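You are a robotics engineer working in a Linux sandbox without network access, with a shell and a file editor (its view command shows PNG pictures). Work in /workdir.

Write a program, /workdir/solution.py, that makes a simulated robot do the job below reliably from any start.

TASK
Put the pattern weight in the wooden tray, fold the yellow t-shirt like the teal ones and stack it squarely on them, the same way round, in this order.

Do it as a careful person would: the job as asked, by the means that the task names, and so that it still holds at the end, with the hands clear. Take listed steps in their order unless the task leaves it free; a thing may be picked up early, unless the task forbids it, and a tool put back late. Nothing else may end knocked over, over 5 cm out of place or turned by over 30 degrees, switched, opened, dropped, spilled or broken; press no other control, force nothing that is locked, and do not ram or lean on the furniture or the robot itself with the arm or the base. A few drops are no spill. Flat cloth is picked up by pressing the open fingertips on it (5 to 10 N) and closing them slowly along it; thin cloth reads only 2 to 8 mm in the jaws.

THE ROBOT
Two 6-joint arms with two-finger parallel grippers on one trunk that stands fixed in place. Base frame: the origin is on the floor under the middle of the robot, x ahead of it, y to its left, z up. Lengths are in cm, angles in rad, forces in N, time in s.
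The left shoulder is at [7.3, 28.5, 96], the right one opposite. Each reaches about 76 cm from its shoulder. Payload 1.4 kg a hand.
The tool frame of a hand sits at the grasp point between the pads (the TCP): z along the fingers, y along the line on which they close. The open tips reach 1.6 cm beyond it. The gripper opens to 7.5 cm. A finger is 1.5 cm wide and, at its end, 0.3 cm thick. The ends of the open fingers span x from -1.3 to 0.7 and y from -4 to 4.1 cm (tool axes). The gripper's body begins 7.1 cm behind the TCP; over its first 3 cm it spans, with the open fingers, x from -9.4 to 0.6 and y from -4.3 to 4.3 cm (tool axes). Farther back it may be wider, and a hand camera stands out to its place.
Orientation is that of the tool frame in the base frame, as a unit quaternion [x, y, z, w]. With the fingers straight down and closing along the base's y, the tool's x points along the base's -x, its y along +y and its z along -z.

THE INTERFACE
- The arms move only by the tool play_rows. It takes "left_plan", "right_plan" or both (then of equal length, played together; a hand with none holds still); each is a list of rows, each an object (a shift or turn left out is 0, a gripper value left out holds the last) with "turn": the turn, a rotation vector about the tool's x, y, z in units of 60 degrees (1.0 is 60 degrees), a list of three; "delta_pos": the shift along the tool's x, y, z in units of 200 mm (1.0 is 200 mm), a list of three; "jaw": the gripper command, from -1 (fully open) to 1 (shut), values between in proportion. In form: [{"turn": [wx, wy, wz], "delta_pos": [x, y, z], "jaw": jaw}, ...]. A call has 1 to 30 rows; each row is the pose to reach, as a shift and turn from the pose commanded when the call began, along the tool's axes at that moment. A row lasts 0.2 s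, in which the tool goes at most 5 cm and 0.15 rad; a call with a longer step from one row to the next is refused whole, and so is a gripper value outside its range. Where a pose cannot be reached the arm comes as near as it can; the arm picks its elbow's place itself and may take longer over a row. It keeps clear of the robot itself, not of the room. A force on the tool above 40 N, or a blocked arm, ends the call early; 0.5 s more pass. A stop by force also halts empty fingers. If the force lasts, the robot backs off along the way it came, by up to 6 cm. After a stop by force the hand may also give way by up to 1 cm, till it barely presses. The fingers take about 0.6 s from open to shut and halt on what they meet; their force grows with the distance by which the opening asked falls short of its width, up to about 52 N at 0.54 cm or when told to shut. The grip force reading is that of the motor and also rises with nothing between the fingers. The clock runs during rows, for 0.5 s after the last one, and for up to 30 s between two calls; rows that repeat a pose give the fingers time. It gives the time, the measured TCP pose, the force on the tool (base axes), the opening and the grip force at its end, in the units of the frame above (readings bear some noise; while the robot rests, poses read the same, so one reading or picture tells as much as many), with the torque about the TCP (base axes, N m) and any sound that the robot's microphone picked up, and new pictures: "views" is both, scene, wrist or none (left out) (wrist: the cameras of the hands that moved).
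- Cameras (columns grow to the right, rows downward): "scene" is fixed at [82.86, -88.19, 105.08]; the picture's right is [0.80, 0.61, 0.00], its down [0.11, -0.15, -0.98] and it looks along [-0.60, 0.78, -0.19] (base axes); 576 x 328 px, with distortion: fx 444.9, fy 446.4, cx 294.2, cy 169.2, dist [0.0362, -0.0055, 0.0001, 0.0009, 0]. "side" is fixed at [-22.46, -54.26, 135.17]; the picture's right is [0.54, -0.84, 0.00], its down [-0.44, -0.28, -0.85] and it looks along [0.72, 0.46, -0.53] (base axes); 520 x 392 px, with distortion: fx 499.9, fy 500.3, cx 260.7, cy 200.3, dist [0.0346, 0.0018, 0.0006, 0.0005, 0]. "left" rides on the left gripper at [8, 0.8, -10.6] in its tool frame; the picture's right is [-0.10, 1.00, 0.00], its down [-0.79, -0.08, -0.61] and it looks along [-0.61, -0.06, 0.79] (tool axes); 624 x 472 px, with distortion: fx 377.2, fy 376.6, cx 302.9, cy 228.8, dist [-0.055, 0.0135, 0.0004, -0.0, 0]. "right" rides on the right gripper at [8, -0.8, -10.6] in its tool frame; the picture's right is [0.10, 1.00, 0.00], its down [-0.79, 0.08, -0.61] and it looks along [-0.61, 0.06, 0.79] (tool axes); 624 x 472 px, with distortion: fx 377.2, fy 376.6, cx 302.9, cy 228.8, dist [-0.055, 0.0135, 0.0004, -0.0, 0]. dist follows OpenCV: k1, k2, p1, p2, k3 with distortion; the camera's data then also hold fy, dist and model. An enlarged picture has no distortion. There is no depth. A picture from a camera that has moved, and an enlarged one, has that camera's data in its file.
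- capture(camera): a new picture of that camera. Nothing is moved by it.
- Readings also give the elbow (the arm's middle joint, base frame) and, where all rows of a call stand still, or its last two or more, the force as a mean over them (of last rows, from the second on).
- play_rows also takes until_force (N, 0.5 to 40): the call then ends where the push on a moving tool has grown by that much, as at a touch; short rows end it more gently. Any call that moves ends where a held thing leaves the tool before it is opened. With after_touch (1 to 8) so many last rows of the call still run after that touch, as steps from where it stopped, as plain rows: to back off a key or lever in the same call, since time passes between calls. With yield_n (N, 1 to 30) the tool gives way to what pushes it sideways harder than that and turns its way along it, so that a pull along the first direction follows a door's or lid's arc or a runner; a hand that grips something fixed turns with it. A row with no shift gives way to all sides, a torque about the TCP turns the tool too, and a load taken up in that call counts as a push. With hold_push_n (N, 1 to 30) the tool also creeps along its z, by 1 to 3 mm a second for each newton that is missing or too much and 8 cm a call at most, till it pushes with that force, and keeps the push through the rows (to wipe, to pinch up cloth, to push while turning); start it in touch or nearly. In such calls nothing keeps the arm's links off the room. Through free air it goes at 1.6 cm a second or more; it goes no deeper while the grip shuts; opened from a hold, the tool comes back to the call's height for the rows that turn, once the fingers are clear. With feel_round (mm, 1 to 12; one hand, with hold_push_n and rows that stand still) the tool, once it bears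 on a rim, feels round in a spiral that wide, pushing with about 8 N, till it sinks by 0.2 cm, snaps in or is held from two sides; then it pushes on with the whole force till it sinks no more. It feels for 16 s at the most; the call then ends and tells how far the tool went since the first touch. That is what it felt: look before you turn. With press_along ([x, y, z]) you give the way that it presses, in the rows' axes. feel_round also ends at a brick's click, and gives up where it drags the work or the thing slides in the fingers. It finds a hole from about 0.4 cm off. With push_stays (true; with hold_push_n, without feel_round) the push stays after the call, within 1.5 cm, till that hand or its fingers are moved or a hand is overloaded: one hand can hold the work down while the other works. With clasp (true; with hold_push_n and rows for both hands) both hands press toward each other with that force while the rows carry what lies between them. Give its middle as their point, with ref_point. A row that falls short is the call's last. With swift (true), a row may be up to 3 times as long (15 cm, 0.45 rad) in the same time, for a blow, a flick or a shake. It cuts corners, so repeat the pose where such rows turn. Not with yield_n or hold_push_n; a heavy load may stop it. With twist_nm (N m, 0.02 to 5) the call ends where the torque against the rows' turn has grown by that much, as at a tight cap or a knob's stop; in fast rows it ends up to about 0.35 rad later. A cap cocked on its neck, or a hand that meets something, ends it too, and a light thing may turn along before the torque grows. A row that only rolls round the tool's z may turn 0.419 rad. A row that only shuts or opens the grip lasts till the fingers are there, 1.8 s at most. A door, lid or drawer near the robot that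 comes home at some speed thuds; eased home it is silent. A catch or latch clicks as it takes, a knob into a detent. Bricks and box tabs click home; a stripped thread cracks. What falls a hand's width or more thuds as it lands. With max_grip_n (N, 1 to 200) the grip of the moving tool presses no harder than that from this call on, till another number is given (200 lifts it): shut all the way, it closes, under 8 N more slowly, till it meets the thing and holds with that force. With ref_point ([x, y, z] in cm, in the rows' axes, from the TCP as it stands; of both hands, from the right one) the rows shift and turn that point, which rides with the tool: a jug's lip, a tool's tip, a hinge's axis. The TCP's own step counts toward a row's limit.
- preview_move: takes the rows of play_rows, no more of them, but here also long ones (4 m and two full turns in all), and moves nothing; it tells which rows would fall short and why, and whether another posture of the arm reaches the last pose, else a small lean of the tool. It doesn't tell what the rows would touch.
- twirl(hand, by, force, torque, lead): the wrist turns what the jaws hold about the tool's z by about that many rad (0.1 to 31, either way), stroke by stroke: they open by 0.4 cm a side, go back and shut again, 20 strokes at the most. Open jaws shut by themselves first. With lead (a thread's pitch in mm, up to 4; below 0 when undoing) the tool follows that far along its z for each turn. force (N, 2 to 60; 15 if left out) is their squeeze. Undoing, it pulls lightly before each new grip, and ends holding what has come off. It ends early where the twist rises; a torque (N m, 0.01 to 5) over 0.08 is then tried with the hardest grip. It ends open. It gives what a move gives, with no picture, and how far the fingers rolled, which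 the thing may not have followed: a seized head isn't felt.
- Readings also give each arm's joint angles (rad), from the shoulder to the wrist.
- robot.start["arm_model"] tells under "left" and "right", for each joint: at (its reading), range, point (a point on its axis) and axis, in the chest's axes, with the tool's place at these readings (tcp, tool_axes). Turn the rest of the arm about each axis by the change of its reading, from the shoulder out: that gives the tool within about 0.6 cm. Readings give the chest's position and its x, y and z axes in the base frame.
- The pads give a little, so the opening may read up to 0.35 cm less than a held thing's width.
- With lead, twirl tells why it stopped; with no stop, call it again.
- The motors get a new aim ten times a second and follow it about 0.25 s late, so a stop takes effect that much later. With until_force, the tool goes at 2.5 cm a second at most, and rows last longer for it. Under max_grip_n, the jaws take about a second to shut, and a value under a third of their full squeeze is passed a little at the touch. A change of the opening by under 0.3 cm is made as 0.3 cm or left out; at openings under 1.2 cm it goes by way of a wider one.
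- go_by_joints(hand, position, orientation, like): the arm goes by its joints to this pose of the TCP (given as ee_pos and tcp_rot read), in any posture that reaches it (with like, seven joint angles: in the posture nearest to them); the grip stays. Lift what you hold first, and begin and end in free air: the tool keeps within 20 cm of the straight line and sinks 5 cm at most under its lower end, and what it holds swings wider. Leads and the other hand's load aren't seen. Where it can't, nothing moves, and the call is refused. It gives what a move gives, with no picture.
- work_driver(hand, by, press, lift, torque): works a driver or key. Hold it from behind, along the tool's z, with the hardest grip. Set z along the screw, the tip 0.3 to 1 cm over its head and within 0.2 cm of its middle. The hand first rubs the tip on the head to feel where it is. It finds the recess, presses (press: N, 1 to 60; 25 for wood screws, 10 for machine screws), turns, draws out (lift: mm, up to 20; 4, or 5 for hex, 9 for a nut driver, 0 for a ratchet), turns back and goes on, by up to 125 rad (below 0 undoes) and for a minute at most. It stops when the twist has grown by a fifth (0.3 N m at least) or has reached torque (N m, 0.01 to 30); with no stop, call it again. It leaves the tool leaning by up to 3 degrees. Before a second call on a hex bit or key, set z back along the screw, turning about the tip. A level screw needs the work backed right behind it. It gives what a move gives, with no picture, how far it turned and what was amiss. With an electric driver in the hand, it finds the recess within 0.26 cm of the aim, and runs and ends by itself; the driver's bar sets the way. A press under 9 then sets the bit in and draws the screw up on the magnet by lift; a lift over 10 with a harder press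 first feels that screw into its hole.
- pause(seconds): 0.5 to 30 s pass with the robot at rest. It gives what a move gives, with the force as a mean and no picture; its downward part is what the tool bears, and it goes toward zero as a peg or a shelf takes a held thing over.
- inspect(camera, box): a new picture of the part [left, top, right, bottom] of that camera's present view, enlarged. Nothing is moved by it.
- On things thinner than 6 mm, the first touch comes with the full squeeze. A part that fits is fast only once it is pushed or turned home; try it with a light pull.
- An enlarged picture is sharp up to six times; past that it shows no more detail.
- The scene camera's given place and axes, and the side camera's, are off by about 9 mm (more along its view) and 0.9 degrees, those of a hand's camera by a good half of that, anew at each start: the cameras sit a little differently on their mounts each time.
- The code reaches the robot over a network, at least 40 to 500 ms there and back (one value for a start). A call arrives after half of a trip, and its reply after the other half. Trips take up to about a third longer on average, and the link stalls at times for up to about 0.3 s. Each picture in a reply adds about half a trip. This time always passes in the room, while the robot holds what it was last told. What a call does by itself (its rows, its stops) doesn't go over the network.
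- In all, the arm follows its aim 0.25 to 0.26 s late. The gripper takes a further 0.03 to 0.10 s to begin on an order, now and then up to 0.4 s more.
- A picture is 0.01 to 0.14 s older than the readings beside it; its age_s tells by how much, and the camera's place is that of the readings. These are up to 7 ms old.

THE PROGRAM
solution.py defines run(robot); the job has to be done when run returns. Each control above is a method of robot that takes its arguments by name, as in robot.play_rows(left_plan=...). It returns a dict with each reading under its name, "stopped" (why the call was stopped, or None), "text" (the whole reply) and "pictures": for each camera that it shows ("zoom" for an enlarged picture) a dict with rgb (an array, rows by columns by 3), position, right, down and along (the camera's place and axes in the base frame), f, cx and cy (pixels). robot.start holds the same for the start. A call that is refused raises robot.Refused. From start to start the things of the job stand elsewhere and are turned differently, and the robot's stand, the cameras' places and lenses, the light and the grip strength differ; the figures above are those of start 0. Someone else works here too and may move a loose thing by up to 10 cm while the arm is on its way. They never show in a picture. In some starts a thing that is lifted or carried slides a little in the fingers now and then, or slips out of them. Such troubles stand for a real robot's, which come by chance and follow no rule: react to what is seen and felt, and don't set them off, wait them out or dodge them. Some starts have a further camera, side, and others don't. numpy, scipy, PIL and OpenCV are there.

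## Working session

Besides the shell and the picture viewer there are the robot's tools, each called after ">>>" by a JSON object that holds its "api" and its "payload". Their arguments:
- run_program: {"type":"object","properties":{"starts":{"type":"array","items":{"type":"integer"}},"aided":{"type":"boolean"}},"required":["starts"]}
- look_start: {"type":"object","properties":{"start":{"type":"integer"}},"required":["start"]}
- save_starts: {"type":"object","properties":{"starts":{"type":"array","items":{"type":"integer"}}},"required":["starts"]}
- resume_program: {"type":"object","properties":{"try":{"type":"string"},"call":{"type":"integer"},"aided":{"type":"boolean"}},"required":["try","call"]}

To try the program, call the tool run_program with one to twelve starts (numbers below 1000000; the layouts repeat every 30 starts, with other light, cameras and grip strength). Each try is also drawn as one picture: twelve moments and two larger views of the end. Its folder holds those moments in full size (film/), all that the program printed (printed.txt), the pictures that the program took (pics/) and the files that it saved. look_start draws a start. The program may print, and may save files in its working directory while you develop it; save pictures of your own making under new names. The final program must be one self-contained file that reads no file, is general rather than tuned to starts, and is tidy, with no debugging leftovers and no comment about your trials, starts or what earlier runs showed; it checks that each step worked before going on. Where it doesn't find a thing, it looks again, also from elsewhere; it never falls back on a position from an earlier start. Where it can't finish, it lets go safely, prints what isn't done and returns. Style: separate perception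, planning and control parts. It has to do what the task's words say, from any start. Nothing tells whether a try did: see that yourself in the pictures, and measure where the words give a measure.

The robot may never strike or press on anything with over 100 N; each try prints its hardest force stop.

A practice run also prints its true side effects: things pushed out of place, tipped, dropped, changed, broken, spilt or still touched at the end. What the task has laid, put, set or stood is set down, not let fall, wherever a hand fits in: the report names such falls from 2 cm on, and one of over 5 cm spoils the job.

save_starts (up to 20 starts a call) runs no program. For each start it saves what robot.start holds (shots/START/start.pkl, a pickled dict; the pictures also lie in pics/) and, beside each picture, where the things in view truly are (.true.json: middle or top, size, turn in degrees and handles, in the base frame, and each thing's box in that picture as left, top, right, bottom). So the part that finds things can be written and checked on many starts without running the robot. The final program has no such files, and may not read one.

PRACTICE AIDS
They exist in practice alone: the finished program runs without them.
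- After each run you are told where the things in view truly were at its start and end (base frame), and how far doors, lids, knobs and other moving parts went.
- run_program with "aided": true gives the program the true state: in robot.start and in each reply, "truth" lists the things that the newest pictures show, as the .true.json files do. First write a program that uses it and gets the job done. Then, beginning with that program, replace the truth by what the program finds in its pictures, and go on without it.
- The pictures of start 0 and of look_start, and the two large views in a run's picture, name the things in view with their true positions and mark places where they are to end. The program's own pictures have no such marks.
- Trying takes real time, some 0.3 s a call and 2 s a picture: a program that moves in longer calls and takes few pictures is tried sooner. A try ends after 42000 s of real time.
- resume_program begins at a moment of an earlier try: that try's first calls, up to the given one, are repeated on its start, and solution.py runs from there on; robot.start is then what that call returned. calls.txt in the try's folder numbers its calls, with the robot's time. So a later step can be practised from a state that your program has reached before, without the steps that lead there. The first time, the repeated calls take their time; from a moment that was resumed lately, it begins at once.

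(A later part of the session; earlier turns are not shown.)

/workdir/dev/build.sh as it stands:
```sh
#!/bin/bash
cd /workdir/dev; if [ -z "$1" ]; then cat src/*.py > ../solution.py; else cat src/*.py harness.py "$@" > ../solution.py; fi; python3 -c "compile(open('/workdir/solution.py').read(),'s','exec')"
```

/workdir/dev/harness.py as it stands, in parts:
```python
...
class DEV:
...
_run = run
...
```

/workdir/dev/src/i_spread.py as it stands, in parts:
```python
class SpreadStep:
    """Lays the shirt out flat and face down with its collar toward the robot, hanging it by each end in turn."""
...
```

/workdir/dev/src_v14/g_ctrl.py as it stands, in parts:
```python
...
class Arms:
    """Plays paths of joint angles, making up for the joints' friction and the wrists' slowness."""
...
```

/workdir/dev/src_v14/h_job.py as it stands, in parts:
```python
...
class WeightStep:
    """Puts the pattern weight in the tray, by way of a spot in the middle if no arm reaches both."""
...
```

```bash
cd /workdir/dev; grep -n "class PileMover" -A110 src/*.py | cut -d- -f3- | head -170; cat y7.py; cat y9.py; cat harness.py | head -60
```

```text
src/k_stack.py:3:class PileMover:
    """Slides the teal pile over the table: out of the way, to where both hands reach it, and back to its place."""
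    PRESS_INSET, DRAW_LAG, STRETCH_RISE = 5.0, 2.0, 0.35

    def __init__(self, bench):
        self.bench, self.arms, self.pusher = bench, bench.arms, Pusher(bench.reach)
        self.loaded, self.home, self.raised = False, None, dict.fromkeys(HANDS, 0.0)

    def look(self, guess, count=2, hands=HANDS):
        find, height = functools.partial(find_teal, loaded=self.loaded), PILE_HEIGHT + (1.5 if self.loaded else -1)
        patch = self.bench.see('the teal pile', find, guess.origin, 13, count, height, hands)
        self.bench.pile = square_up(patch.outline, guess.angle)

    def find_home(self):
        """Look which way round the pile lies; where it is first seen, or where someone else has put it, is its place."""
        bench, last_seen = self.bench, self.bench.pile.frame.origin
        patch = bench.see('the teal pile', find_teal, last_seen, 15, 3, PILE_HEIGHT - 1)
        bench.pile = turned_to_collar(patch.chart.views, patch.outline, PILE_HEIGHT, (self.home or bench.table).angle)
        if self.home is None or length(bench.pile.frame.origin - last_seen) > 3:
            self.home = bench.pile.frame

    def clear(self, area):
        """Slide the pile out of this box, if it stands in it."""
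        if pile_gap(state_of(self.bench.pile.frame), area) < -1.0:
            self.find_home()
            self.slide(miss_of_room(area), [fit_box(self.bench.cloth.outline)])

    def fetch(self, packet):
        """Bring the pile to where the shirt in this box can be laid on it."""
        self.find_home()
        self.slide(miss_of_reach(packet.frame.angle), [Box(packet.frame, packet.size + 3)])
        self.look(self.bench.pile.frame, 3)

    def put_back(self):
        self.slide(miss_of(self.home, 0.8, 0.1), [])

    def is_home(self):
        frame, home = self.bench.pile.frame, self.home
        return home is None or (length(frame.origin - home.origin) < 4.5 and abs(wrap(frame.angle - home.angle)) < 0.45)

    def slide(self, miss, obstacles):
        """Move the pile, looking after each stroke, until it misses its goal by little."""
        bench = self.bench
        bench.keep_clear(False)
        crowding = crowding_of(bench.table, self.home, [bench.tray, *obstacles])
        for _ in range(18):
            frame = bench.pile.frame
            strokes = self.pusher.plan(frame, miss, crowding, not self.loaded) if miss(state_of(frame)) > 0.6 else []
            if not strokes:
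                return
            stroke, expected = strokes[0], self.pusher.outcome(frame, strokes[0])
            try:
                if stroke.on_top:
                    self.draw(stroke.hand, frame.origin, expected.origin - frame.origin)
                else:
                    self.push(stroke.hand, self.pusher.rows(frame, stroke))
            except Blocked:
                self.arms.let_go()
            self.look(expected, 2, [stroke.hand])

    def draw(self, hand, middle, way):
        arms, away = self.arms, outward(hand, middle)
        place, lag = middle - self.PRESS_INSET * heading(away), self.DRAW_LAG * unit(way)

        def at(shift, height):
            return {hand: Pose(at_height(place + shift, height), away, 0.3)}

        arms.rest([other_hand(hand)])
        arms.go(at(0, 12), 6.5, settle=1)
        arms.glide([at(0, PILE_HEIGHT + 1.5)], 12)
        arms.glide([at(0, 0)], 4, settle=1)
        arms.glide([at(way + lag, 0), at(way + lag / 2, 2), at(way, PILE_HEIGHT + 1)], 8)
        arms.shift([hand], 7 * UP)

    def push(self, hand, rows):
        """Play a stroke just above the table, bit by bit so as to keep that height; if the tips catch, the next one is higher."""
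        arms, back = self.arms, rows[-3][hand].tip - rows[-1][hand].tip
        trim = self.STRETCH_RISE * min(unit(back[:2]) @ heading(outward(hand, rows[0][hand].tip)), 0)
        rows = [shifted(poses, (arms.felt_table(hand) + self.raised[hand]) * UP) for poses in rows]
        arms.rest([other_hand(hand)])
        arms.go(shifted(rows[0], 10 * UP), 0.0, settle=1)
        arms.glide([shifted(rows[0], -trim * UP)], 14)
        for bit in np.split(rows[1:], range(2, len(rows) - 2, 3)):
            arms.follow([shifted(poses, trim * UP) for poses in bit])
            if arms.bearing_force(hand) > 10:
                back, self.raised[hand] = -arms.lag(hand) + UP, self.raised[hand] + 0.4
                break
            trim = np.clip(0.3 * trim + 0.7 * arms.lag(hand)[2], -0.7, 0.4)
        arms.glide([shifted(arms.poses([hand]), back + height * UP) for height in (0, 10)], 15)


class StackStep:
    """Has the pile slid within reach of both hands, lays the folded shirt on it and has it slid back."""
    GRIP_APART, GRIP_INSET, FOLD_AT, SPRING = 12.6, 1.3, -9.3, 0.2
    RISE, DESCENT = ((0, 3), (0, 10), (2, 18), (3, 24.5)), ((21, 24.5), (20, 20), (13, 14.5), (6, 12))

    def __init__(self, bench, mover):
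        self.bench, self.reach, self.hands, self.mover = bench, bench.reach, ClothHands(bench.arms), mover

    def run(self, packet, allowed):
        """Gives how badly the shirt has come to lie; if worse than allowed, it is taken off the pile again."""
        bench, frame = self.bench, packet.box.frame
        self.mover.fetch(packet.box)
        bench.keep_clear(True)
        try:
            self.lay_on(Packet(bench.see_cloth(frame.origin, 13, 3, 1.5), frame.angle).box)
        except Blocked:
            self.hands.put_down(frame.origin)
        self.mover.loaded = self.flaw() < allowed
        if not self.mover.loaded:
            self.take_off(frame.origin)
def fakery(b, robot):
    if b.weight is None: log('NO WEIGHT'); b.weight = np.array(DEV.truth['pattern weight']['centre'][:2])
    WeightStep(b).move_on(); b.weight = b.tray.frame.origin
    robot.weight = False; ClothHands.stretch = lambda *a: None; ClothHands.holding = lambda s: HANDS
    b.site = choose_site(b.table, b.tray); b.keep_clear(True); F = Frame(b.site.world((38.5, 0)), b.site.angle + math.pi)
    S = SpreadStep(b); S.lay_again(Lie.fitted(b.see_cloth(b.cloth.middle, 18, 3), F.angle), None, 0); S.hands.gather(b.cloth.middle, 0, S.middle, S.middle); S.hands.put_down(S.middle)
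    SpreadStep.run = lambda s: (robot.paint(F.world(PATTERN.outline)), Lie.fitted(b.see_cloth(b.site.world((19, 0)), 26, 5), F.angle))[1]
    _t, _r = FoldStep.tuck_in, FoldStep.roll_collar
    FoldStep.tuck_in = lambda s, l: (robot.paint(F.world([(0, 13), (14, 9), (36, 8.5), (38.5, 4), (38.5, -4), (36, -8.5), (0, -9)])), _t(s, l))[1]
    FoldStep.roll_collar = lambda s, l: (_r(s, l), robot.paint(F.world([(-0.8, 8.7), (18.8, 8.7), (18.8, -8.7), (-0.8, -8.7)])))
    def fp(s, g, *a): b.pile = Box(g, PILE_SIZE + 2); s.loaded and robot.paint(b.pile.corners())
    PileMover.look = fp; _d = StackStep.lay_on
    StackStep.lay_on = lambda s, p: (_d(s, p), robot.paint(b.pile.corners()))
def body(robot):
    if dry(robot):
        WeightStep.run = lambda s: fakery(s.bench, robot); WeightStep.is_done = lambda s: True; Packet.collar_flaw = lambda s: 0; _u = unevenness; globals()["unevenness"] = lambda *a: 0 * _u(*a)
    _run(robot)
def run(robot): devrun(robot, body)
_tk = Arms.take
def tk(self, r):
    if time.time() - DEV.t0 > 720: raise TimeoutError('real cap')
    _tk(self, r)
Arms.take = tk; DEV.cap = 190
def run(robot):
    note_truth(robot.start); b = Bench(robot); b.survey()
    if b.weight is None: b.weight = b.tray.frame.origin
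    S = SpreadStep(b); b.keep_clear(True); p = b.cloth
    for stalled in (0, 4):
        S.stalled = stalled; on = p.distance(S.middle[None])[0] < 0
        try: S.heap_up(p)
        except Blocked as e: print('blocked', e); S.hands.put_down(S.middle)
        p = b.see_cloth(b.cloth.middle if stalled else S.middle, 18, 3)
        print('stalled', stalled, 'on middle', on, 'area', round(p.area), 'extent', np.ptp(p.outline, axis=0), 'two hands', bool(S.poses_for(uncrossed(far_corners(p, None)))), 'edge %.1f' % b.table.local(p.outline)[:, 0].min(), flush=True)
    raise RuntimeError('partial test only')


# ---- development harness (not part of the final program) ----
import pickle, time, traceback, json, os
np.set_printoptions(precision=1, suppress=True, linewidth=200)
LAYOUT={(52.6, -12.9): 0, (48.0, -8.1): 1, (53.7, -11.4): 2, (51.2, -7.0): 3, (35.7, 31.7): 4, (57.3, -4.3): 5, (55.1, 7.0): 6, (35.6, -0.3): 7, (41.2, -18.2): 8, (35.4, -7.8): 9, (40.2, -7.5): 10, (46.4, -7.7): 11, (52.1, -7.2): 12, (56.8, -6.1): 13, (49.8, -4.9): 14, (41.9, -11.3): 15, (46.1, -3.0): 16, (47.7, -18.1): 17, (53.0, -20.6): 18, (45.9, -5.0): 19, (39.4, -9.4): 20, (48.7, 0.9): 21, (49.3, -9.4): 22, (35.7, 27.2): 23, (43.2, -4.5): 24, (53.9, -4.4): 25, (51.4, -0.3): 26, (59.3, 6.5): 27, (56.9, -11.8): 28, (60.3, -8.5): 29}
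class DEV:
    f = None; t0 = time.time(); n = 0; truth = {}; nchart = 0; bench = None; tag = ''; cap = 2300
def log(*a):
    if DEV.f is None: DEV.f = open('log.txt', 'w')
    print(*a, file=DEV.f, flush=True)
def note_truth(r):
    for t in r.get('truth') or []:
        if 'centre' in t: DEV.truth[t['name'] + ('0' if 'teal' in t['name'] and t['centre'][2] < 76 else '')] = t
def rgb_of(t):
    g = t[..., 2]; return np.clip(np.exp(np.stack([g - t[..., 1], g, g + t[..., 0]], -1)) * 190 - 8, 0, 255).astype(np.uint8)
def caller():
    st = [f.name for f in traceback.extract_stack()]
    skip = {'caller', 'call', 'send', 'play', 'run', 'take', '<module>', '_run_code', '_run_module_as_main', 'main', '_take', '<lambda>', 'devrun'}
    return '/'.join([s for s in st if s not in skip][-3:])
_take = Arms.take
def take(self, r):
    if r['time_s'] > DEV.cap: raise TimeoutError('cap')
    ts = self.reply['time_s']; _take(self, r); DEV.n += 1; note_truth(r); s = ''
    for h in HANDS:
        if h in getattr(DEV, 'moved', HANDS):
            p, R = self.reach.models[h].tool(self.aim[h], 0); p = p + TIP_Z * R[:, 2]
            s += f" |{h[0]} {self.tip(h) - (0, 0, 74)} e{self.tip(h) - p} F{np.round(r[h + '_ft_force']).astype(int)} w{r[h + '_gripper_width']:.2f}"
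    if len(getattr(DEV, 'moved', HANDS)) == 2: s += ' g%.0f' % arm_gap(self.q)
    extra = [l for l in r['text'].split('\n') if any(w in l for w in ('out of reach', 'leant', 'sound', 'heard'))]
    log(f"{DEV.n} t{r['time_s']:.0f} +{r['time_s'] - ts:.1f} R{time.time() - DEV.t0:.0f} {caller()}{s}", r['stopped'] or '', *extra)
Arms.take = take
_send = Arms.send
def send(self, rows, options):
    DEV.moved = list(rows[0][0]); _send(self, rows, options)
Arms.send = send
def slim(v):
    return dict(hand=v.hand, q=v.q, way=v.way, other_q=v.other_q, jpg=cv2.imencode('.png', v.rgb)[1], lens=v.lens, dist=v.dist, mount=v.mount, place=v.place, axes=v.axes, free=np.packbits(v.free) if v.free is not None else None)
def dump_chart(ch, tag):
    DEV.nchart += 1; name = f'ch{DEV.nchart:02d}_{tag}'
    cv2.imwrite(name + '.png', rgb_of(ch.tones))
    pickle.dump(dict(views=[slim(v) for v in ch.views], frame=(ch.frame.origin, ch.frame.angle), shape=ch.shape, scale=ch.scale, height=ch.height, truth=dict(DEV.truth), call=DEV.n, whites=DEV.bench.eyes.whites), open(name + '.pkl', 'wb'))
    log('CHART', name, 'call', DEV.n)
_settle = Bench.settle_in
def settle_in(self, views):
    DEV.bench = self
    pickle.dump([slim(v) for v in views], open('survey.pkl', 'wb'))
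    r = _settle(self, views)
    if r: log("MISSING", r); return r
    cv2.imwrite('survey.png', rgb_of(self.cloth.chart.tones))
    log('misfit', self.eyes.misfit, 'friction', [np.degrees(f).round(2).tolist() for f in self.arms.friction.values()], 'options', len(self.viewpoints.options))
    log('weight', self.weight, DEV.truth.get('pattern weight', {}).get('centre'), 'tray', self.tray, 'table', self.table)
Bench.settle_in = settle_in
def devrun(robot, body):
    note_truth(robot.start)
    y = DEV.truth.get('yellow t-shirt'); DEV.layout = y and LAYOUT.get(tuple(y['centre'][:2]))
    try: body(robot)
    except Exception:
        log(traceback.format_exc()); print(traceback.format_exc()[-200:])
    print('real %.0f' % (time.time() - DEV.t0))
```

```bash
cd /workdir/dev; cp -r src src_v15; cat > y10.py <<'EOF'
_tk = Arms.take
def tk(self, r):
    if time.time() - DEV.t0 > 540: raise TimeoutError('real cap')
    _tk(self, r)
Arms.take = tk; DEV.cap = 500
def run(robot):
    WeightStep.run = lambda s: None; SpreadStep.ROUNDS = 0
    _run(robot)
    raise RuntimeError('partial test only')
EOF
grep -n "^_run" harness.py; ./build.sh y10.py
```

```text
153:_run = run
```

>>> {"api": "run_program", "payload": {"starts": [334]}}

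```text
start 334: the program crashed; ended at 501 s after 181 calls; force stops 1, the hardest at 40 N; side effects: ct pile was pushed out of place; ct pile was pushed out of place; picture: runs/053_start334/film.png
truly, at the start (base frame, cm): pattern weight middle [56.9, 30.9, 75.8], turned -5.0 degrees; wooden tray top [15.9, 47.7, 74.5], turned 135.0 degrees; yellow t-shirt middle [35.7, 31.7, 76.4], its own corners (two of the hem, then the upper outer ends) [[33.0, 31.0, 74.2], [27.2, 29.0, 74.3], [27.2, 31.2, 74.4], [42.1, 34.9, 74.1]], the middle of its top edge [25.0, 37.2, 74.2], 26% lying open; wooden tray middle [15.9, 47.7, 75.1], turned -45.0 degrees
truly, at the end (base frame, cm): pattern weight middle [56.9, 30.9, 75.8], turned -5.0 degrees; wooden tray top [15.9, 47.7, 74.5], turned 135.0 degrees; yellow t-shirt middle [35.7, 31.7, 76.4], its own corners (two of the hem, then the upper outer ends) [[33.0, 31.0, 74.2], [27.2, 29.0, 74.3], [27.2, 31.2, 74.4], [42.1, 34.9, 74.1]], the middle of its top edge [25.0, 37.2, 74.2], 26% lying open; folded teal t-shirt middle [54.8, -7.6, 75.0], turned -64.0 degrees; folded teal t-shirt middle [73.6, 3.3, 75.0], turned -49.0 degrees; wooden tray middle [15.9, 47.7, 75.1], turned -45.0 degrees
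(most recent call last):
  File "<frozen runpy>", line 203, in _run_module_as_main
  File "<frozen runpy>", line 88, in _run_code
  File "solution.py", line 2718, in run
    _run(robot)
    ~~~~^^^^^^^
  File "solution.py", line 2547, in run
    part()
    ~~~~^^
  File "solution.py", line 2535, in restore_pile
    self.mover.put_back()
    ~~~~~~~~~~~~~~~~~~~^^
  File "solution.py", line 2366, in put_back
    self.slide(miss_of(self.home, 0.8, 0.1), [])
    ~~~~~~~~~~^^^^^^^^^^^^^^^^^^^^^^^^^^^^^^^^^^
  File "solution.py", line 2387, in slide
    self.push(stroke.hand, self.pusher.rows(frame, stroke))
    ~~~~~~~~~^^^^^^^^^^^^^^^^^^^^^^^^^^^^^^^^^^^^^^^^^^^^^^
  File "solution.py", line 2697, in push
    try: return _push(self, hand, rows)
                ~~~~~^^^^^^^^^^^^^^^^^^
  File "solution.py", line 2420, in push
    arms.glide([shifted(arms.poses([hand]), back + height * UP) for height in (0, 10)], 15)
    ~~~~~~~~~~^^^^^^^^^^^^^^^^^^^^^^^^^^^^^^^^^^^^^^^^^^^^^^^^^^^^^^^^^^^^^^^^^^^^^^^^^^^^^
  File "solution.py", line 1733, in glide
    self.follow(rows_through([self.poses(stations[0]), *stations], speed), [opening], **options)
    ~~~~~~~~~~~^^^^^^^^^^^^^^^^^^^^^^^^^^^^^^^^^^^^^^^^^^^^^^^^^^^^^^^^^^^^^^^^^^^^^^^^^^^^^^^^^
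  File "solution.py", line 1728, in follow
    self.play({hand: [self.reach.joints(hand, poses[hand]) for poses in track] for hand in rows[0]}, openings, **options)
    ~~~~~~~~~^^^^^^^^^^^^^^^^^^^^^^^^^^^^^^^^^^^^^^^^^^^^^^^^^^^^^^^^^^^^^^^^^^^^^^^^^^^^^^^^^^^^^^^^^^^^^^^^^^^^^^^^^^^^
  File "solution.py", line 1674, in play
    self.send(rows[first:first + 30], {key: value for key, value in options.items() if last or key != 'views'})
    ~~~~~~~~~^^^^^^^^^^^^^^^^^^^^^^^^^^^^^^^^^^^^^^^^^^^^^^^^^^^^^^^^^^^^^^^^^^^^^^^^^^^^^^^^^^^^^^^^^^^^^^^^^^
  File "solution.py", line 2586, in send
    DEV.moved = list(rows[0][0]); _send(self, rows, options)
                                  ~~~~~^^^^^^^^^^^^^^^^^^^^^
  File "solution.py", line 1686, in send
    self.take(self.robot.play_rows(**plans, swift=True, **options))
    ~~~~~~~~~^^^^^^^^^^^^^^^^^^^^^^^^^^^^^^^^^^^^^^^^^^^^^^^^^^^^^^
  File "solution.py", line 2714, in tk
    _tk(self, r)
    ~~~^^^^^^^^^
  File "solution.py", line 2574, in take
    if r['time_s'] > DEV.cap: raise TimeoutError('cap')
                              ^^^^^^^^^^^^^^^^^^^^^^^^^
TimeoutError: cap
```

```bash
cd /workdir/dev; ./build.sh; md5sum ../solution.py
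```

```text
aeadd96120030873ac318ccf44a98b9e  ../solution.py
```

View /workdir/runs/053_start334/film.png

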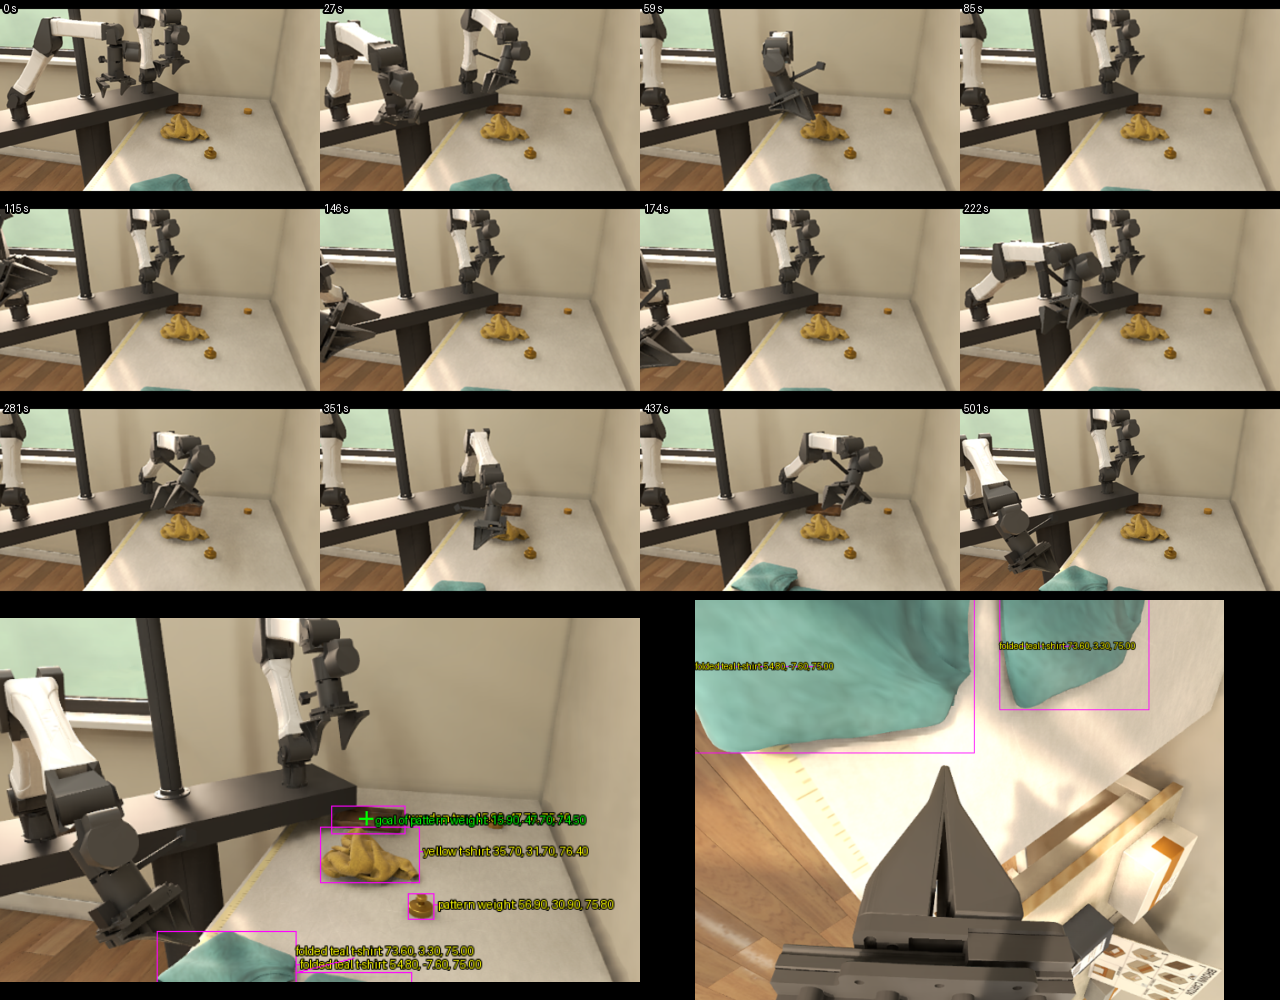

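```bash
cd /workdir/runs/053_start334; ls | head -50; cat printed.txt | head -5; cut -c1-170 log.txt | grep -v -E "look_from|/see" | head -120
```

```text
calls.txt
film
film.png
log.txt
pics
printed.txt
sn01_stop.png
sn99_164.png
solution.py
survey.pkl
survey.png
Stopped: the yellow t-shirt would not lie flat.
Traceback (most recent call last):
1 t3 +2.6 R2 rest/travel/tk |l [24.8 29.9 24.8] e[-0.1 -0.1 -0. ] F[ 1 -2  2] w7.51 |r [ 22.5 -38.6  24.8] e[-0.1  0.2 -0.1] F[2 0 2] w7.51 g42 
2 t3 +0.8 R2 rest/anchor/tk |l [24.9 29.9 24.9] e[-0.  -0.1  0. ] F[ 2 -2  2] w7.51 |r [ 22.5 -38.8  24.8] e[-0.1  0.1 -0.1] F[1 0 0] w7.51 g41 
3 t4 +0.8 R3 rest/anchor/tk |l [24.9 30.  24.9] e[-0.  -0.   0.1] F[ 3 -2  2] w7.51 |r [ 22.5 -38.8  24.8] e[-0.2  0.  -0.1] F[1 2 1] w7.51 g41 
4 t7 +2.4 R5 survey/travel/tk |l [38.1 18.3 18. ] e[ 0.2 -0.1 -0.2] F[-4  2 -1] w7.51 |r [ 38.2 -41.7  17.9] e[ 0.3 -0.1 -0.2] F[-4  2 -2] w7.51 g41 
5 t10 +3.1 R8 survey/travel/tk |l [34.1 15.2 27.1] e[-0.1  0.  -0.5] F[1 0 2] w7.51 |r [ 34.6 -59.6  27.6] e[-0.1  0.1 -0.2] F[-1  2 -1] w7.51 g21 
6 t12 +2.7 R10 survey/travel/tk |l [30.9  5.4 39.1] e[-0.   0.2  0.3] F[ 1 -1 -2] w7.51 |r [ 21.9 -57.5  34.8] e[-0.1  0.1 -0.2] F[ 2 -1  2] w7.51 g22 
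7 t17 +4.6 R13 survey/travel/tk |l [34.6  2.  18.4] e[-0.   0.   0.1] F[-6  3 -2] w7.51 |r [ 37.5 -43.   34.4] e[-0.3  0.4 -0.1] F[ 0  0 -3] w7.51 g29 
8 t20 +2.5 R15 survey/travel/tk |l [31.7 -6.2 39.8] e[ 0.2 -0.1 -0. ] F[-1  0 -2] w7.51 |r [ 36.2 -31.1  33.8] e[-0.3  0.  -0.3] F[ 2 -2  2] w7.51 g25 
9 t22 +2.3 R18 survey/travel/tk |l [38.4  6.5 47.3] e[ 0.2 -0.2 -0.2] F[4 0 4] w7.51 |r [ 40.5 -23.6  52. ] e[-0.2 -0.   0.2] F[ 0 -3  1] w7.51 g30 
10 t24 +2.5 R20 survey/travel/tk |l [35.3 24.7 27.1] e[-0.3 -0.2  0.1] F[4 0 1] w7.51 |r [39.9 -1.6 39.9] e[-0.   0.1  0.1] F[-6  0 -4] w7.51 g21 
11 t27 +2.5 R22 survey/travel/tk |l [40.4 20.4 23.7] e[-0.4  0.1 -0.5] F[-2  1  1] w7.51 |r [ 40.7 -10.4  18.5] e[-0.2  0.   0.2] F[1 0 1] w7.51 g23 
12 t30 +3.3 R25 survey/travel/tk |l [58.1 22.4 18.5] e[-0.2 -0.   0.3] F[-7  2 -2] w7.51 |r [ 36.1 -20.3  26. ] e[-0.2 -0.3 -0.4] F[ 1  3 -1] w7.51 g11 
13 t33 +2.7 R27 survey/travel/tk |l [28.6 27.9 24.5] e[-0.  -0.1  0.1] F[ 3 -1  2] w7.51 |r [34.4 -9.2 41.5] e[ 0.1 -0.3 -0. ] F[-1  0 -2] w7.51 g19 
14 t36 +3.3 R30 survey/travel/tk |l [35.5 31.3 31.2] e[-0.2  0.2 -0.1] F[ 3 -2  1] w7.51 |r [ 58.3 -22.5  18.5] e[ 0.  -0.1  0.2] F[-6 -1 -2] w7.51 g25 
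15 t39 +2.6 R31 rest/travel/tk |l [24.7 30.  25. ] e[-0.2 -0.   0.1] F[ 1 -2  2] w7.51 |r [ 22.6 -39.1  25. ] e[-0.1 -0.2  0.1] F[ 2 -1  2] w7.51 g42 
misfit 6.073229044398617 friction [[0.41, 1.09, 0.79, 0.36, 0.94, 0.53], [0.24, 0.9, 0.94, 0.6, 0.81, 0.6]] options 3963
weight [57.7 30.3] None tray Box(frame=Frame(origin=array([19.9, 52. ]), angle=np.float64(0.7141030012395545)), size=array([15.1, 12.7])) table Frame(origin=array([18.8, 
SITE [30.  28.5] -30 table [18.8 16.1] 40 [(array([19.9, 52. ]), 41, array([15.1, 12.7])), (array([67.3,  1.5]), 154, array([17.7, 17.5]))]
16 t52 +13.6 R50 photograph/travel/tk |r [58.3 -9.8 26.1] e[-0.3 -0.2  0.6] F[-8  1 -2] w7.51 
17 t55 +3.0 R52 rest/travel/tk |r [ 19.5 -39.9  20.9] e[-0.1  0.3 -0.1] F[2 1 2] w7.51 
18 t59 +3.9 R55 photograph/travel/tk |l [62.7  8.1 24.5] e[0.1 0.  0.3] F[-8  5 -2] w7.51 
19 t61 +2.0 R57 photograph/travel/tk |l [54.9  7.5 25.9] e[ 0.  -0.4  0.2] F[-3  4 -1] w7.51 
PLAN [66.9  1.5] 72 miss 8.6 [('l', 3.0, -4.0, 6.0)] 2
20 t68 +6.6 R64 go/travel/tk |l [56.2  9.1  9.8] e[-0.5  0.1 -0.8] F[ 4 -2 -1] w0.00 
21 t69 +1.6 R65 glide/follow/tk |l [56.4  9.   0.9] e[-0.3 -0.  -0.1] F[ 0 -1  2] w0.00 
22 t70 +1.0 R66 push/follow/tk |l [59.2  7.9  0.8] e[ 0.2 -0.4  0.5] F[-5  1  1] w0.00 
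23 t72 +1.3 R67 push/follow/tk |l [63.5  8.4  0.7] e[-0.2  0.   0.5] F[-8  2  2] w0.00 
24 t73 +1.2 R69 push/follow/tk |l [68.6  7.9  0.9] e[-0.2  0.4  0.7] F[-10   5   5] w0.00 
25 t75 +1.8 R71 glide/follow/tk |l [65.7  8.4  9.6] e[ 0.3  0.2 -0.5] F[-2  0 -2] w0.00 
26 t79 +4.1 R74 photograph/travel/tk |l [62.7  8.1 23.6] e[ 0.1 -0.  -0.6] F[-1  0 -2] w7.48 
27 t81 +2.0 R76 photograph/travel/tk |l [54.8  7.3 26. ] e[-0.1 -0.6  0.2] F[ 4 -5  2] w7.48 
PILE [72.1 -1.3] 44 [18.7 18.6] 
PLAN [72.1 -1.3] 44 miss 7.1 [('rDRAW', 2.25, 0.0, 6.0)] 1
28 t85 +4.5 R80 rest/travel/tk |l [25.3 32.3 24.9] e[-0.3 -0.   0.2] F[ 1 -1  2] w7.48 
29 t88 +3.0 R82 go/travel/tk |r [67.7 -3.  13.3] e[0.2 0.3 1.3] F[-8 -3  0] w6.51 
30 t90 +1.6 R83 glide/follow/tk |r [67.4 -3.1  6.3] e[-0.2  0.2  0.8] F[-3 -1  2] w6.51 
31 t93 +3.3 R88 glide/follow/tk |r [69.6 -1.9  5.3] e[2.  1.5 5.3] F[-8 -2  5] w6.51 
32 t96 +3.1 R93 glide/follow/tk |r [65.6 -8.9  4.2] e[ 0.4 -0.1 -0.8] F[ 1  0 -2] w6.51 
33 t98 +1.2 R94 glide/follow/tk |r [65.9 -8.9 12.5] e[ 0.7 -0.   0.5] F[ 0  0 -2] w6.51 
34 t101 +3.3 R96 photograph/travel/tk |r [ 61.9 -19.3  24. ] e[-0.   0.1 -1.4] F[ 9 -2  1] w7.51 
35 t106 +4.9 R100 photograph/travel/tk |r [52.2 -1.1 26.3] e[-0.2 -0.4 -1.7] F[3 2 0] w7.51 
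36 t108 +1.9 R102 photograph/travel/tk |r [46.5 -8.1 35.3] e[-0.1 -0.3 -0.2] F[3 2 2] w7.51 
37 t110 +2.1 R103 photograph/travel/tk |r [ 57.3 -16.6  36.1] e[-0.4 -0.7  1.3] F[-1 -1  0] w7.51 
38 t114 +4.8 R107 photograph/travel/tk |r [ 50.1 -15.8  37.9] e[-0.3  0.1  0.1] F[2 0 2] w7.51 
39 t118 +3.1 R109 rest/travel/tk |r [ 19.2 -39.8  20.8] e[-0.4  0.4 -0.2] F[3 1 2] w7.51 
40 t121 +3.8 R111 photograph/travel/tk |l [52.5 10.  35.8] e[-0.  -0.1 -0.1] F[-5  6 -4] w7.48 
PILE [71.3 -1. ] 47 [19.2 18. ] 
PLAN [71.3 -1. ] 47 miss 7.0 [('rDRAW', 2.25, 0.0, 10.0)] 1
41 t126 +4.5 R116 rest/travel/tk |l [25.3 32.3 24.8] e[-0.3 -0.1  0. ] F[ 1 -1  2] w7.48 
42 t129 +3.1 R117 go/travel/tk |r [66.8 -2.8 12.8] e[0.  0.2 0.8] F[-3 -1  0] w6.51 
43 t131 +1.6 R119 glide/follow/tk |r [66.1 -3.3  5.4] e[-0.6 -0.3 -0.1] F[0 0 1] w6.51 
44 t134 +3.2 R124 glide/follow/tk |r [68.9 -1.5  5.4] e[2.2 1.5 5.4] F[-8 -2  6] w6.51 
45 t137 +3.4 R129 glide/follow/tk |r [ 63.1 -12.8   3.9] e[-0.1 -0.4 -1.1] F[-1  0 -2] w6.51 
46 t138 +1.2 R130 glide/follow/tk |r [ 63.8 -12.5  11.6] e[ 0.6 -0.1 -0.4] F[ 0 -1 -2] w6.51 
47 t142 +3.2 R133 photograph/travel/tk |r [ 61.3 -14.2  20.6] e[-0.1  0.1 -1.4] F[4 0 0] w7.51 
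48 t144 +2.0 R134 photograph/travel/tk |r [ 62.  -19.9  24.4] e[ 0.1 -0.6 -1.1] F[-3  1 -3] w7.51 
49 t146 +2.1 R136 photograph/travel/tk |r [ 54.7 -16.3  27.8] e[ 0.2 -0.5 -0.3] F[1 0 0] w7.51 
50 t151 +5.1 R140 photograph/travel/tk |r [ 54.3 -12.3  37.2] e[ 0.1 -0.1 -1.4] F[3 2 1] w7.51 
51 t153 +1.8 R142 photograph/travel/tk |r [46.5 -7.5 34.6] e[-0.1  0.3 -0.9] F[2 3 2] w7.51 
52 t155 +2.1 R144 photograph/travel/tk |r [ 41.  -14.2  44.3] e[-0.5 -0.4 -0.2] F[1 1 3] w7.51 
PILE [70.9  0.1] 32 [16.6 15.3] 
PLAN [70.9  0.1] 32 miss 9.5 [('rDRAW', 2.5, 0.0, 10.0)] 1
53 t159 +4.5 R148 go/travel/tk |r [66.3 -2.1 12.8] e[-0.1 -0.1  0.8] F[-8 -3 -1] w6.51 
54 t161 +1.6 R149 glide/follow/tk |r [65.9 -2.3  5.5] e[-0.5 -0.3 -0. ] F[0 0 2] w6.51 
55 t164 +3.3 R154 glide/follow/tk |r [68.3 -0.9  5.5] e[1.9 1.1 5.5] F[-10  -2   6] w6.48 
56 t168 +3.5 R159 glide/follow/tk |r [ 64.5 -11.7   5.1] e[0.4 0.  0.1] F[ 3  0 -1] w6.51 
57 t169 +1.2 R160 glide/follow/tk |r [ 64.8 -11.7  12.7] e[0.7 0.  0.7] F[2 0 0] w6.51 
58 t172 +3.4 R163 photograph/travel/tk |r [ 61.3 -14.2  20.7] e[-0.1  0.1 -1.3] F[8 0 2] w7.51 
59 t174 +1.8 R164 photograph/travel/tk |r [ 61.8 -19.9  23.9] e[-0.1 -0.6 -1.5] F[ 0  0 -2] w7.51 
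60 t179 +5.0 R168 photograph/travel/tk |r [ 54.2 -12.3  37. ] e[-0.  -0.1 -1.7] F[5 3 2] w7.51 
61 t181 +1.9 R170 photograph/travel/tk |r [46.1 -7.4 34.3] e[-0.5  0.3 -1.1] F[-1 -1 -2] w7.51 
62 t183 +2.0 R172 photograph/travel/tk |r [ 41.1 -13.8  44.4] e[-0.5  0.  -0.1] F[2 2 3] w7.51 
63 t186 +3.1 R174 rest/travel/tk |r [ 19.2 -40.2  20.8] e[-0.5  0.  -0.3] F[2 0 3] w7.51 
64 t190 +3.6 R177 photograph/travel/tk |l [59.9 10.1 35.7] e[-0.2  0.2 -0.1] F[-6  4 -4] w7.48 
PILE [71.3 -1. ] 50 [19.  18.1] 
PLAN [71.3 -1. ] 50 miss 6.6 [('rDRAW', 2.25, 0.0, 6.0)] 1
65 t194 +4.2 R181 rest/travel/tk |l [25.7 32.3 24.9] e[0.1 0.  0.2] F[2 0 2] w7.48 
66 t197 +3.2 R183 go/travel/tk |r [66.6 -2.8 12.8] e[-0.2  0.3  0.8] F[-9 -3  1] w6.51 
67 t199 +1.9 R185 glide/follow/tk |r [67.  -2.3  7.3] e[0.3 0.7 1.8] F[0 0 2] w6.51 
68 t202 +3.5 R190 glide/follow/tk |r [68.7 -1.3  5.2] e[1.9 1.7 5.2] F[-7 -2  6] w6.51 
69 t205 +2.9 R196 glide/follow/tk |r [65.5 -8.8  4.8] e[ 0.5 -0.  -0.2] F[-2 -1 -1] w6.51 
70 t206 +1.2 R197 glide/follow/tk |r [65.5 -8.6 12.6] e[0.5 0.1 0.6] F[ 3  0 -1] w6.51 
71 t210 +3.3 R200 photograph/travel/tk |r [54.  -7.  33.8] e[ 0.2 -0.1 -1. ] F[4 2 2] w7.51 
72 t215 +4.9 R204 photograph/travel/tk |r [ 61.9 -19.3  26.5] e[0.  0.  1.1] F[-4  2  0] w7.51 
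73 t217 +2.1 R206 photograph/travel/tk |r [ 53.  -24.5  37.1] e[ 0.2 -0.4 -0.6] F[ 3 -1  2] w7.51 
74 t222 +5.1 R210 photograph/travel/tk |r [57.5 -9.6 28.5] e[ 0.1 -0.1  0.4] F[ 0 -1  0] w7.51 
75 t224 +2.0 R212 photograph/travel/tk |r [46.4 -7.5 34.9] e[-0.2  0.3 -0.5] F[3 3 3] w7.51 
76 t227 +3.3 R214 rest/travel/tk |r [ 19.1 -40.1  20.9] e[-0.6  0.1 -0.2] F[2 0 1] w7.51 
77 t231 +3.9 R217 photograph/travel/tk |l [52.6 10.2 35.8] e[ 0.  0. -0.] F[-5  6 -4] w7.48 
PILE [69.9 -0.9] 32 [17.4 17.9] 
PLAN [69.9 -0.9] 32 miss 8.2 [('rDRAW', 2.5, 0.0, 6.0)] 1
78 t235 +4.3 R221 rest/travel/tk |l [25.4 32.2 25. ] e[-0.2 -0.1  0.2] F[ 1 -1  2] w7.48 
79 t239 +3.2 R223 go/travel/tk |r [65.2 -2.6 12.8] e[-0.1  0.4  0.8] F[-10  -3  -1] w6.51 
80 t240 +1.6 R224 glide/follow/tk |r [65.4 -2.6  6.9] e[0.1 0.4 1.4] F[1 1 2] w6.51 
81 t243 +3.0 R228 glide/follow/tk |r [67.  -1.7  5.3] e[1.7 1.3 5.3] F[-5 -2  7] w6.51 
82 t246 +3.0 R233 glide/follow/tk |r [64.6 -8.9  4.9] e[ 0.6 -0.  -0.1] F[ 7  2 -1] w6.51 
83 t247 +1.2 R234 glide/follow/tk |r [64.4 -9.  11.9] e[ 0.4 -0.1 -0.1] F[-2 -1 -1] w6.51 
84 t251 +3.3 R236 photograph/travel/tk |r [58.6 -9.5 23.7] e[ 0.   0.1 -1.7] F[ 5  0 -1] w7.51 
85 t253 +1.9 R238 photograph/travel/tk |r [ 61.9 -20.   23.8] e[-0.1 -0.7 -1.6] F[ 0  0 -2] w7.51 
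86 t258 +4.9 R242 photograph/travel/tk |r [56.2 -5.2 22. ] e[-0.3 -0.5 -1.8] F[5 2 0] w7.51 
87 t259 +1.9 R243 photograph/travel/tk |r [51.9 -0.6 26.2] e[-0.5  0.1 -1.8] F[6 7 1] w7.51 
88 t263 +3.2 R245 rest/travel/tk |r [ 19.6 -40.2  20.8] e[-0.1  0.  -0.2] F[2 0 1] w7.51 
89 t266 +3.6 R248 photograph/travel/tk |l [59.9  9.9 35.6] e[-0.2  0.1 -0.2] F[-7  5 -4] w7.48 
90 t268 +1.9 R250 photograph/travel/tk |l [58.5  3.5 27.1] e[-0.5 -0.3 -1.1] F[-5  4 -2] w7.48 
PILE [67.4 -3.9] 43 [30.7 17.5] 
PLAN [67.4 -3.9] 43 miss 3.2 [('l', 3.0, -1.3, 3.0)] 1
91 t272 +4.4 R253 go/travel/tk |l [59.9  5.6 10.4] e[-0.3 -0.  -0.2] F[-2  0  1] w0.00 
92 t274 +1.6 R254 glide/follow/tk |l [59.7  5.6  1.1] e[-0.4  0.   0.1] F[1 0 1] w0.00 
93 t275 +1.0 R255 push/follow/tk |l [62.   4.   0.8] e[ 0.4 -0.1  0.6] F[-8  2  2] w0.00 
94 t276 +1.4 R257 push/follow/tk |l [65.2  2.8  0.8] e[0.2 1.5 0.6] F[-6  6  8] w0.00 
95 t278 +2.0 R259 glide/follow/tk |l [63.9  3.5  9.6] e[ 0.6  0.7 -0.4] F[-1  1 -2] w0.00 
96 t281 +2.4 R261 photograph/travel/tk |l [60.4  4.4 28.3] e[ 0.5 -0.1  0.6] F[ 9 -1  1] w7.48 
97 t286 +4.9 R264 photograph/travel/tk |l [53.  -4.7 28.2] e[-0.  0. -0.] F[ 2 -2  1] w7.48 
PILE [71.  -5.7] 56 [29.7 20.2] 
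PLAN [71.  -5.7] 56 miss 1.4 [] 0
98 t287 +1.4 R266 let_go/jaws/tk |l [53.  -4.7 28.2] e[-0.  0. -0.] F[ 3 -2 -1] w7.48 |r [ 19.5 -40.1  20.8] e[-0.1  0.1 -0.3] F[ 2 -1  2] w7.51 g19 
99 t290 +3.3 R268 rest/travel/tk |l [25.8 32.3 24.9] e[ 0.2 -0.   0.2] F[ 2 -2  2] w7.48 
100 t294 +3.8 R271 photograph/travel/tk |r [ 61.1 -14.   24.6] e[0.4 0.1 0.8] F[2 0 1] w7.51 
101 t296 +1.8 R273 photograph/travel/tk |r [57.3 -8.9 26.7] e[-0.1  0.6 -1.3] F[6 4 2] w7.51 
102 t298 +2.0 R274 photograph/travel/tk |r [ 60.8 -14.7  21.8] e[ 0.1 -0.6 -2. ] F[5 2 0] w7.51 
```

```bash
cd /workdir/dev; cat src/f_push.py
```

```text
# ======================================================================================
# Planning: sliding the pile of folded shirts
# ======================================================================================

@dataclass
class Stroke:
    """A hand's push on the pile: toward which quarter of its frame, how far to the right of its middle, and how far.

    If on top, the pile is not pushed but drawn along by fingertips that are pressed on it.
    """
    hand: str
    quarter: float
    offset: float
    distance: float
    on_top: bool


class Pusher:
    """Plans pushes with the shut fingertips, which go ahead of the hand so that they touch the lowest shirt only."""
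    GYRATION, GIVE = 7.2, 0.3
    RUN_UP, TIP_HEIGHT, LEAD, LEAST_LEAD = 3.0, 0.6, 0.55, 0.1
    RADII, ANGLES = np.arange(20, 72, 2.5), np.radians(np.arange(-180, 181, 15))
    SLANTS = sorted(itertools.product(np.arange(-0.6, 0.7, 0.15), (0.55, 0.4, 0.25, 0.1, 0.7, 0.85)),
                    key=lambda slant: abs(slant[0]) + 4 * abs(slant[1] - 0.55))

    PUSHES = [(quarter, offset, distance, 0) for quarter in range(4) for offset in (0, -1.3, 1.3, -2.6, 2.6, -4, 4)
              for distance in (1.5, 3, 4.5, 6, 8, 10) if quarter != 2 or abs(offset) < 2]
    DRAWS = [(quarter, 0, distance, 1) for quarter in np.arange(0, 4, 0.25) for distance in (6, 10, 14, 18)]
    DRAW_RANGE = (40.0, 72.5)

    def __init__(self, reach):
        self.reach, self.leads = reach, {}
        for hand in HANDS:
            leads = [[self.best_lead(hand, SHOULDER[hand][:2] + (radius, 0), angle) for angle in self.ANGLES]
                     for radius in self.RADII]
            self.leads[hand] = interpolate.RegularGridInterpolator(
                (self.RADII, self.ANGLES), leads, bounds_error=False, fill_value=-1.0)

    def pose(self, hand, place, direction, side, tilt=0.0, lead=LEAD):
        """The pose that pushes at this place with the back of one finger or the other."""
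        yaw = outward(hand, place) + wrap(direction + side * math.pi / 2 - outward(hand, place))
        return Pose(at_height(place - 0.3 * heading(direction), self.TIP_HEIGHT), yaw, tilt, side * lead)

    def best_lead(self, hand, place, direction):
        for (tilt, lead), side in itertools.product(self.SLANTS, (1, -1)):
            q = self.reach.joints(hand, self.pose(hand, place, direction, side, tilt, lead))
            if joint_margins(q).min() > Reach.JOINT_MARGIN:
                return min(lead, self.LEAD)
        return -1.0

    def lead(self, hand, places, directions):
        away = places - SHOULDER[hand][:2]
        angles = wrap(directions - np.arctan2(away[..., 1], away[..., 0]))
        return self.leads[hand](np.stack([np.linalg.norm(away, axis=-1), angles], -1))

    def advance(self, states, quarter, offset, distance, on_top=False):
        """The pile's x, y and angle after a push, where it is touched then, and the push's direction."""
        turn = offset * np.maximum(distance, 0) / self.GYRATION ** 2
        direction = states[..., 2] + quarter * math.pi / 2
        middle = states[..., :2] + (distance * np.sinc(turn / 2 / math.pi))[..., None] * headings(direction + turn / 2)
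        direction = direction + turn
        behind = np.where(on_top, 0, PILE_SIZE[quarter.astype(int) % 2] / 2)
        touch = middle - behind[..., None] * headings(direction) - offset[..., None] * headings(direction + math.pi / 2)
        return np.concatenate([middle, (states[..., 2] + turn)[..., None]], -1), touch, direction

    def awkwardness(self, hand, touch, direction, distance, on_top):
        lead, far = self.lead(hand, touch, direction), reach_distance(hand, touch)
        pushing = (self.LEAD - lead) * (2 + distance) + 100 * (lead < self.LEAST_LEAD)
        drawing = 4.0 + 0.1 * distance + 100 * (np.clip(far, *self.DRAW_RANGE) != far)
        return np.where(on_top, drawing, pushing) + 0.003 * far

    def plan(self, start, miss, crowding, may_draw):
        """Strokes that bring the pile to where its miss is small.

        Both functions take rows of the pile's x, y and angle; crowding also takes where it is touched.
        """
        options = np.array(self.PUSHES + self.DRAWS * may_draw)
        quarter, offset, distance, on_top = options.T
        states, costs, plans = state_of(start)[None], np.zeros(1), [[]]
        best, visited = (8 * miss(states)[0], []), []
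        for _ in range(11):
            cost, awkward = costs[:, None] + 5.0 + distance * (0.4 + 0.05 * np.abs(offset)), 0.0
            for way in (-self.RUN_UP * (1 - on_top), distance / 2, distance):
                after, touch, direction = self.advance(states[:, None], quarter, offset, way, on_top)
                awkward = awkward + np.array([self.awkwardness(hand, touch, direction, distance, on_top) for hand in HANDS])
                cost = cost + 10 * crowding(after, touch)
            cost, hands = cost + awkward.min(0), awkward.argmin(0).ravel()
            outlook = (cost + miss(after)).ravel()
            if outlook.min() > best[0]:
                break
            order = np.argsort(outlook)
            cells = np.round(after.reshape(-1, 3)[order] / (2.5, 2.5, 0.15)) @ (1e6, 1e3, 1)
            firsts = np.sort(np.unique(cells, return_index=True)[1])
            firsts = firsts[~np.isin(cells[firsts], visited)][:400]
            visited, order = np.append(visited, cells[firsts]), order[firsts]
            order = np.append(order, np.argmin(cost + 8 * miss(after)))
            states, costs = after.reshape(-1, 3)[order], cost.ravel()[order]
            plans = [plans[before] + [Stroke(HANDS[hand], *options[k])]
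                     for before, k, hand in zip(*np.divmod(order, len(options)), hands[order])]
            best = min(best, (costs[-1] + 8 * miss(states[-1]), plans[-1]), key=lambda option: option[0])
        return best[1]

    def outcome(self, frame, stroke):
        state = self.advance(state_of(frame), *(np.array(value) for value in (stroke.quarter, stroke.offset, stroke.distance)))[0]
        return Frame(state[:2], state[2])

    def rows(self, frame, stroke):
        """The poses of a stroke from its run-up on."""
        hand, way = stroke.hand, stroke.distance + self.GIVE
        distances = np.linspace(-self.RUN_UP, way, math.ceil((way + self.RUN_UP) / 1.2) + 1)
        same = np.ones(len(distances), int)
        _, places, directions = self.advance(state_of(frame), stroke.quarter * same, stroke.offset * same, distances)
        options = []
        for side in (1, -1):
            track = []
            for place, direction in zip(places, directions):
                wanted = {hand: self.pose(hand, place, direction, side)}
                poses = self.reach.settle(wanted, np.array([3.0, 0.7, 2.0]), track[-1] if track else None)
                if poses is None or side * poses[hand].lean < 0:
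                    break
                track.append(poses)
            turned = [abs(wrap(poses[hand].yaw - outward(hand, places[0]))) for poses in track]
            options.append((max(turned, default=0) - len(track), side, track))
        track = min(options)[2]
        if len(track) < 4:
            raise Blocked('the pile cannot be pushed from that side')
        return [shifted(poses, 0.5 * abs(poses[hand].tilt) * UP) for poses in track]


def state_of(frame):
    return np.array([*frame.origin, frame.angle])


def on_pile(states, along, across):
    """Where a point of the pile lies, for rows of its x, y and angle."""
    return states[..., :2] + along * headings(states[..., 2]) + across * headings(states[..., 2] + math.pi / 2)


def pile_gap(states, box):
    """The free distance between the pile and a box, for rows of the pile's x, y and angle."""
    rim = np.array(list(itertools.product((-0.5, 0, 0.5), repeat=2))) * PILE_SIZE
    return np.min([box.distance(on_pile(states, *point)) for point in rim], axis=0)


def miss_of(goal, tolerance, turn_tolerance):
    """A function that tells, for rows of the pile's x, y and angle, by how much they are off this goal."""
    def miss(states):
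        beyond = np.maximum(np.abs(goal.local(states[..., :2])) - tolerance, 0).sum(-1)
        return beyond + 15 * np.maximum(np.abs(wrap(states[..., 2] - goal.angle)) - turn_tolerance, 0)

    return miss


def miss_of_reach(angle):
    """The same for the places where both hands can lay a shirt on the pile that they took up in this direction."""
    def miss(states):
        facing = np.mean([np.arctan2(states[..., 1] - place[1], states[..., 0] - place[0]) for place in SHOULDER.values()], axis=0)
        found = [15 * (np.abs(wrap(states[..., 2] - middle)) - most) for middle, most in ((angle, 1.25), (facing, 0.55))]
        for hand in HANDS:
            near, far = (on_pile(states, along, 6.5 * SIDE[hand]) for along in (-8.5, 13.0))
            found += [27 - near[..., 0], reach_distance(hand, far) - 66]
        return np.maximum(found, 0).sum(0)

    return miss


def miss_of_room(box):
    """The same for the places outside this box from which one hand can fetch the pile again."""
    def miss(states):
        far = np.min([reach_distance(hand, states) for hand in HANDS], axis=0)
        return np.maximum(-pile_gap(states, box), 0) + np.maximum(far - 68, 0)

    return miss


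def crowding_of(table, home, obstacles):
    """A function that tells how much the pile and the fingers that touch it lack room."""
    farthest_right = table.local(home.origin)[1] - 12

    def crowding(states, touch):
        on_table = table.local(states[..., :2])
        found = [7 - on_table[..., 0], farthest_right - on_table[..., 1], 26 - touch[..., 0]]
        for box in obstacles:
            found += [3 - box.distance(touch), 1.2 - pile_gap(states, box)]
        return np.maximum(found, 0).sum(0)

    return crowding
```

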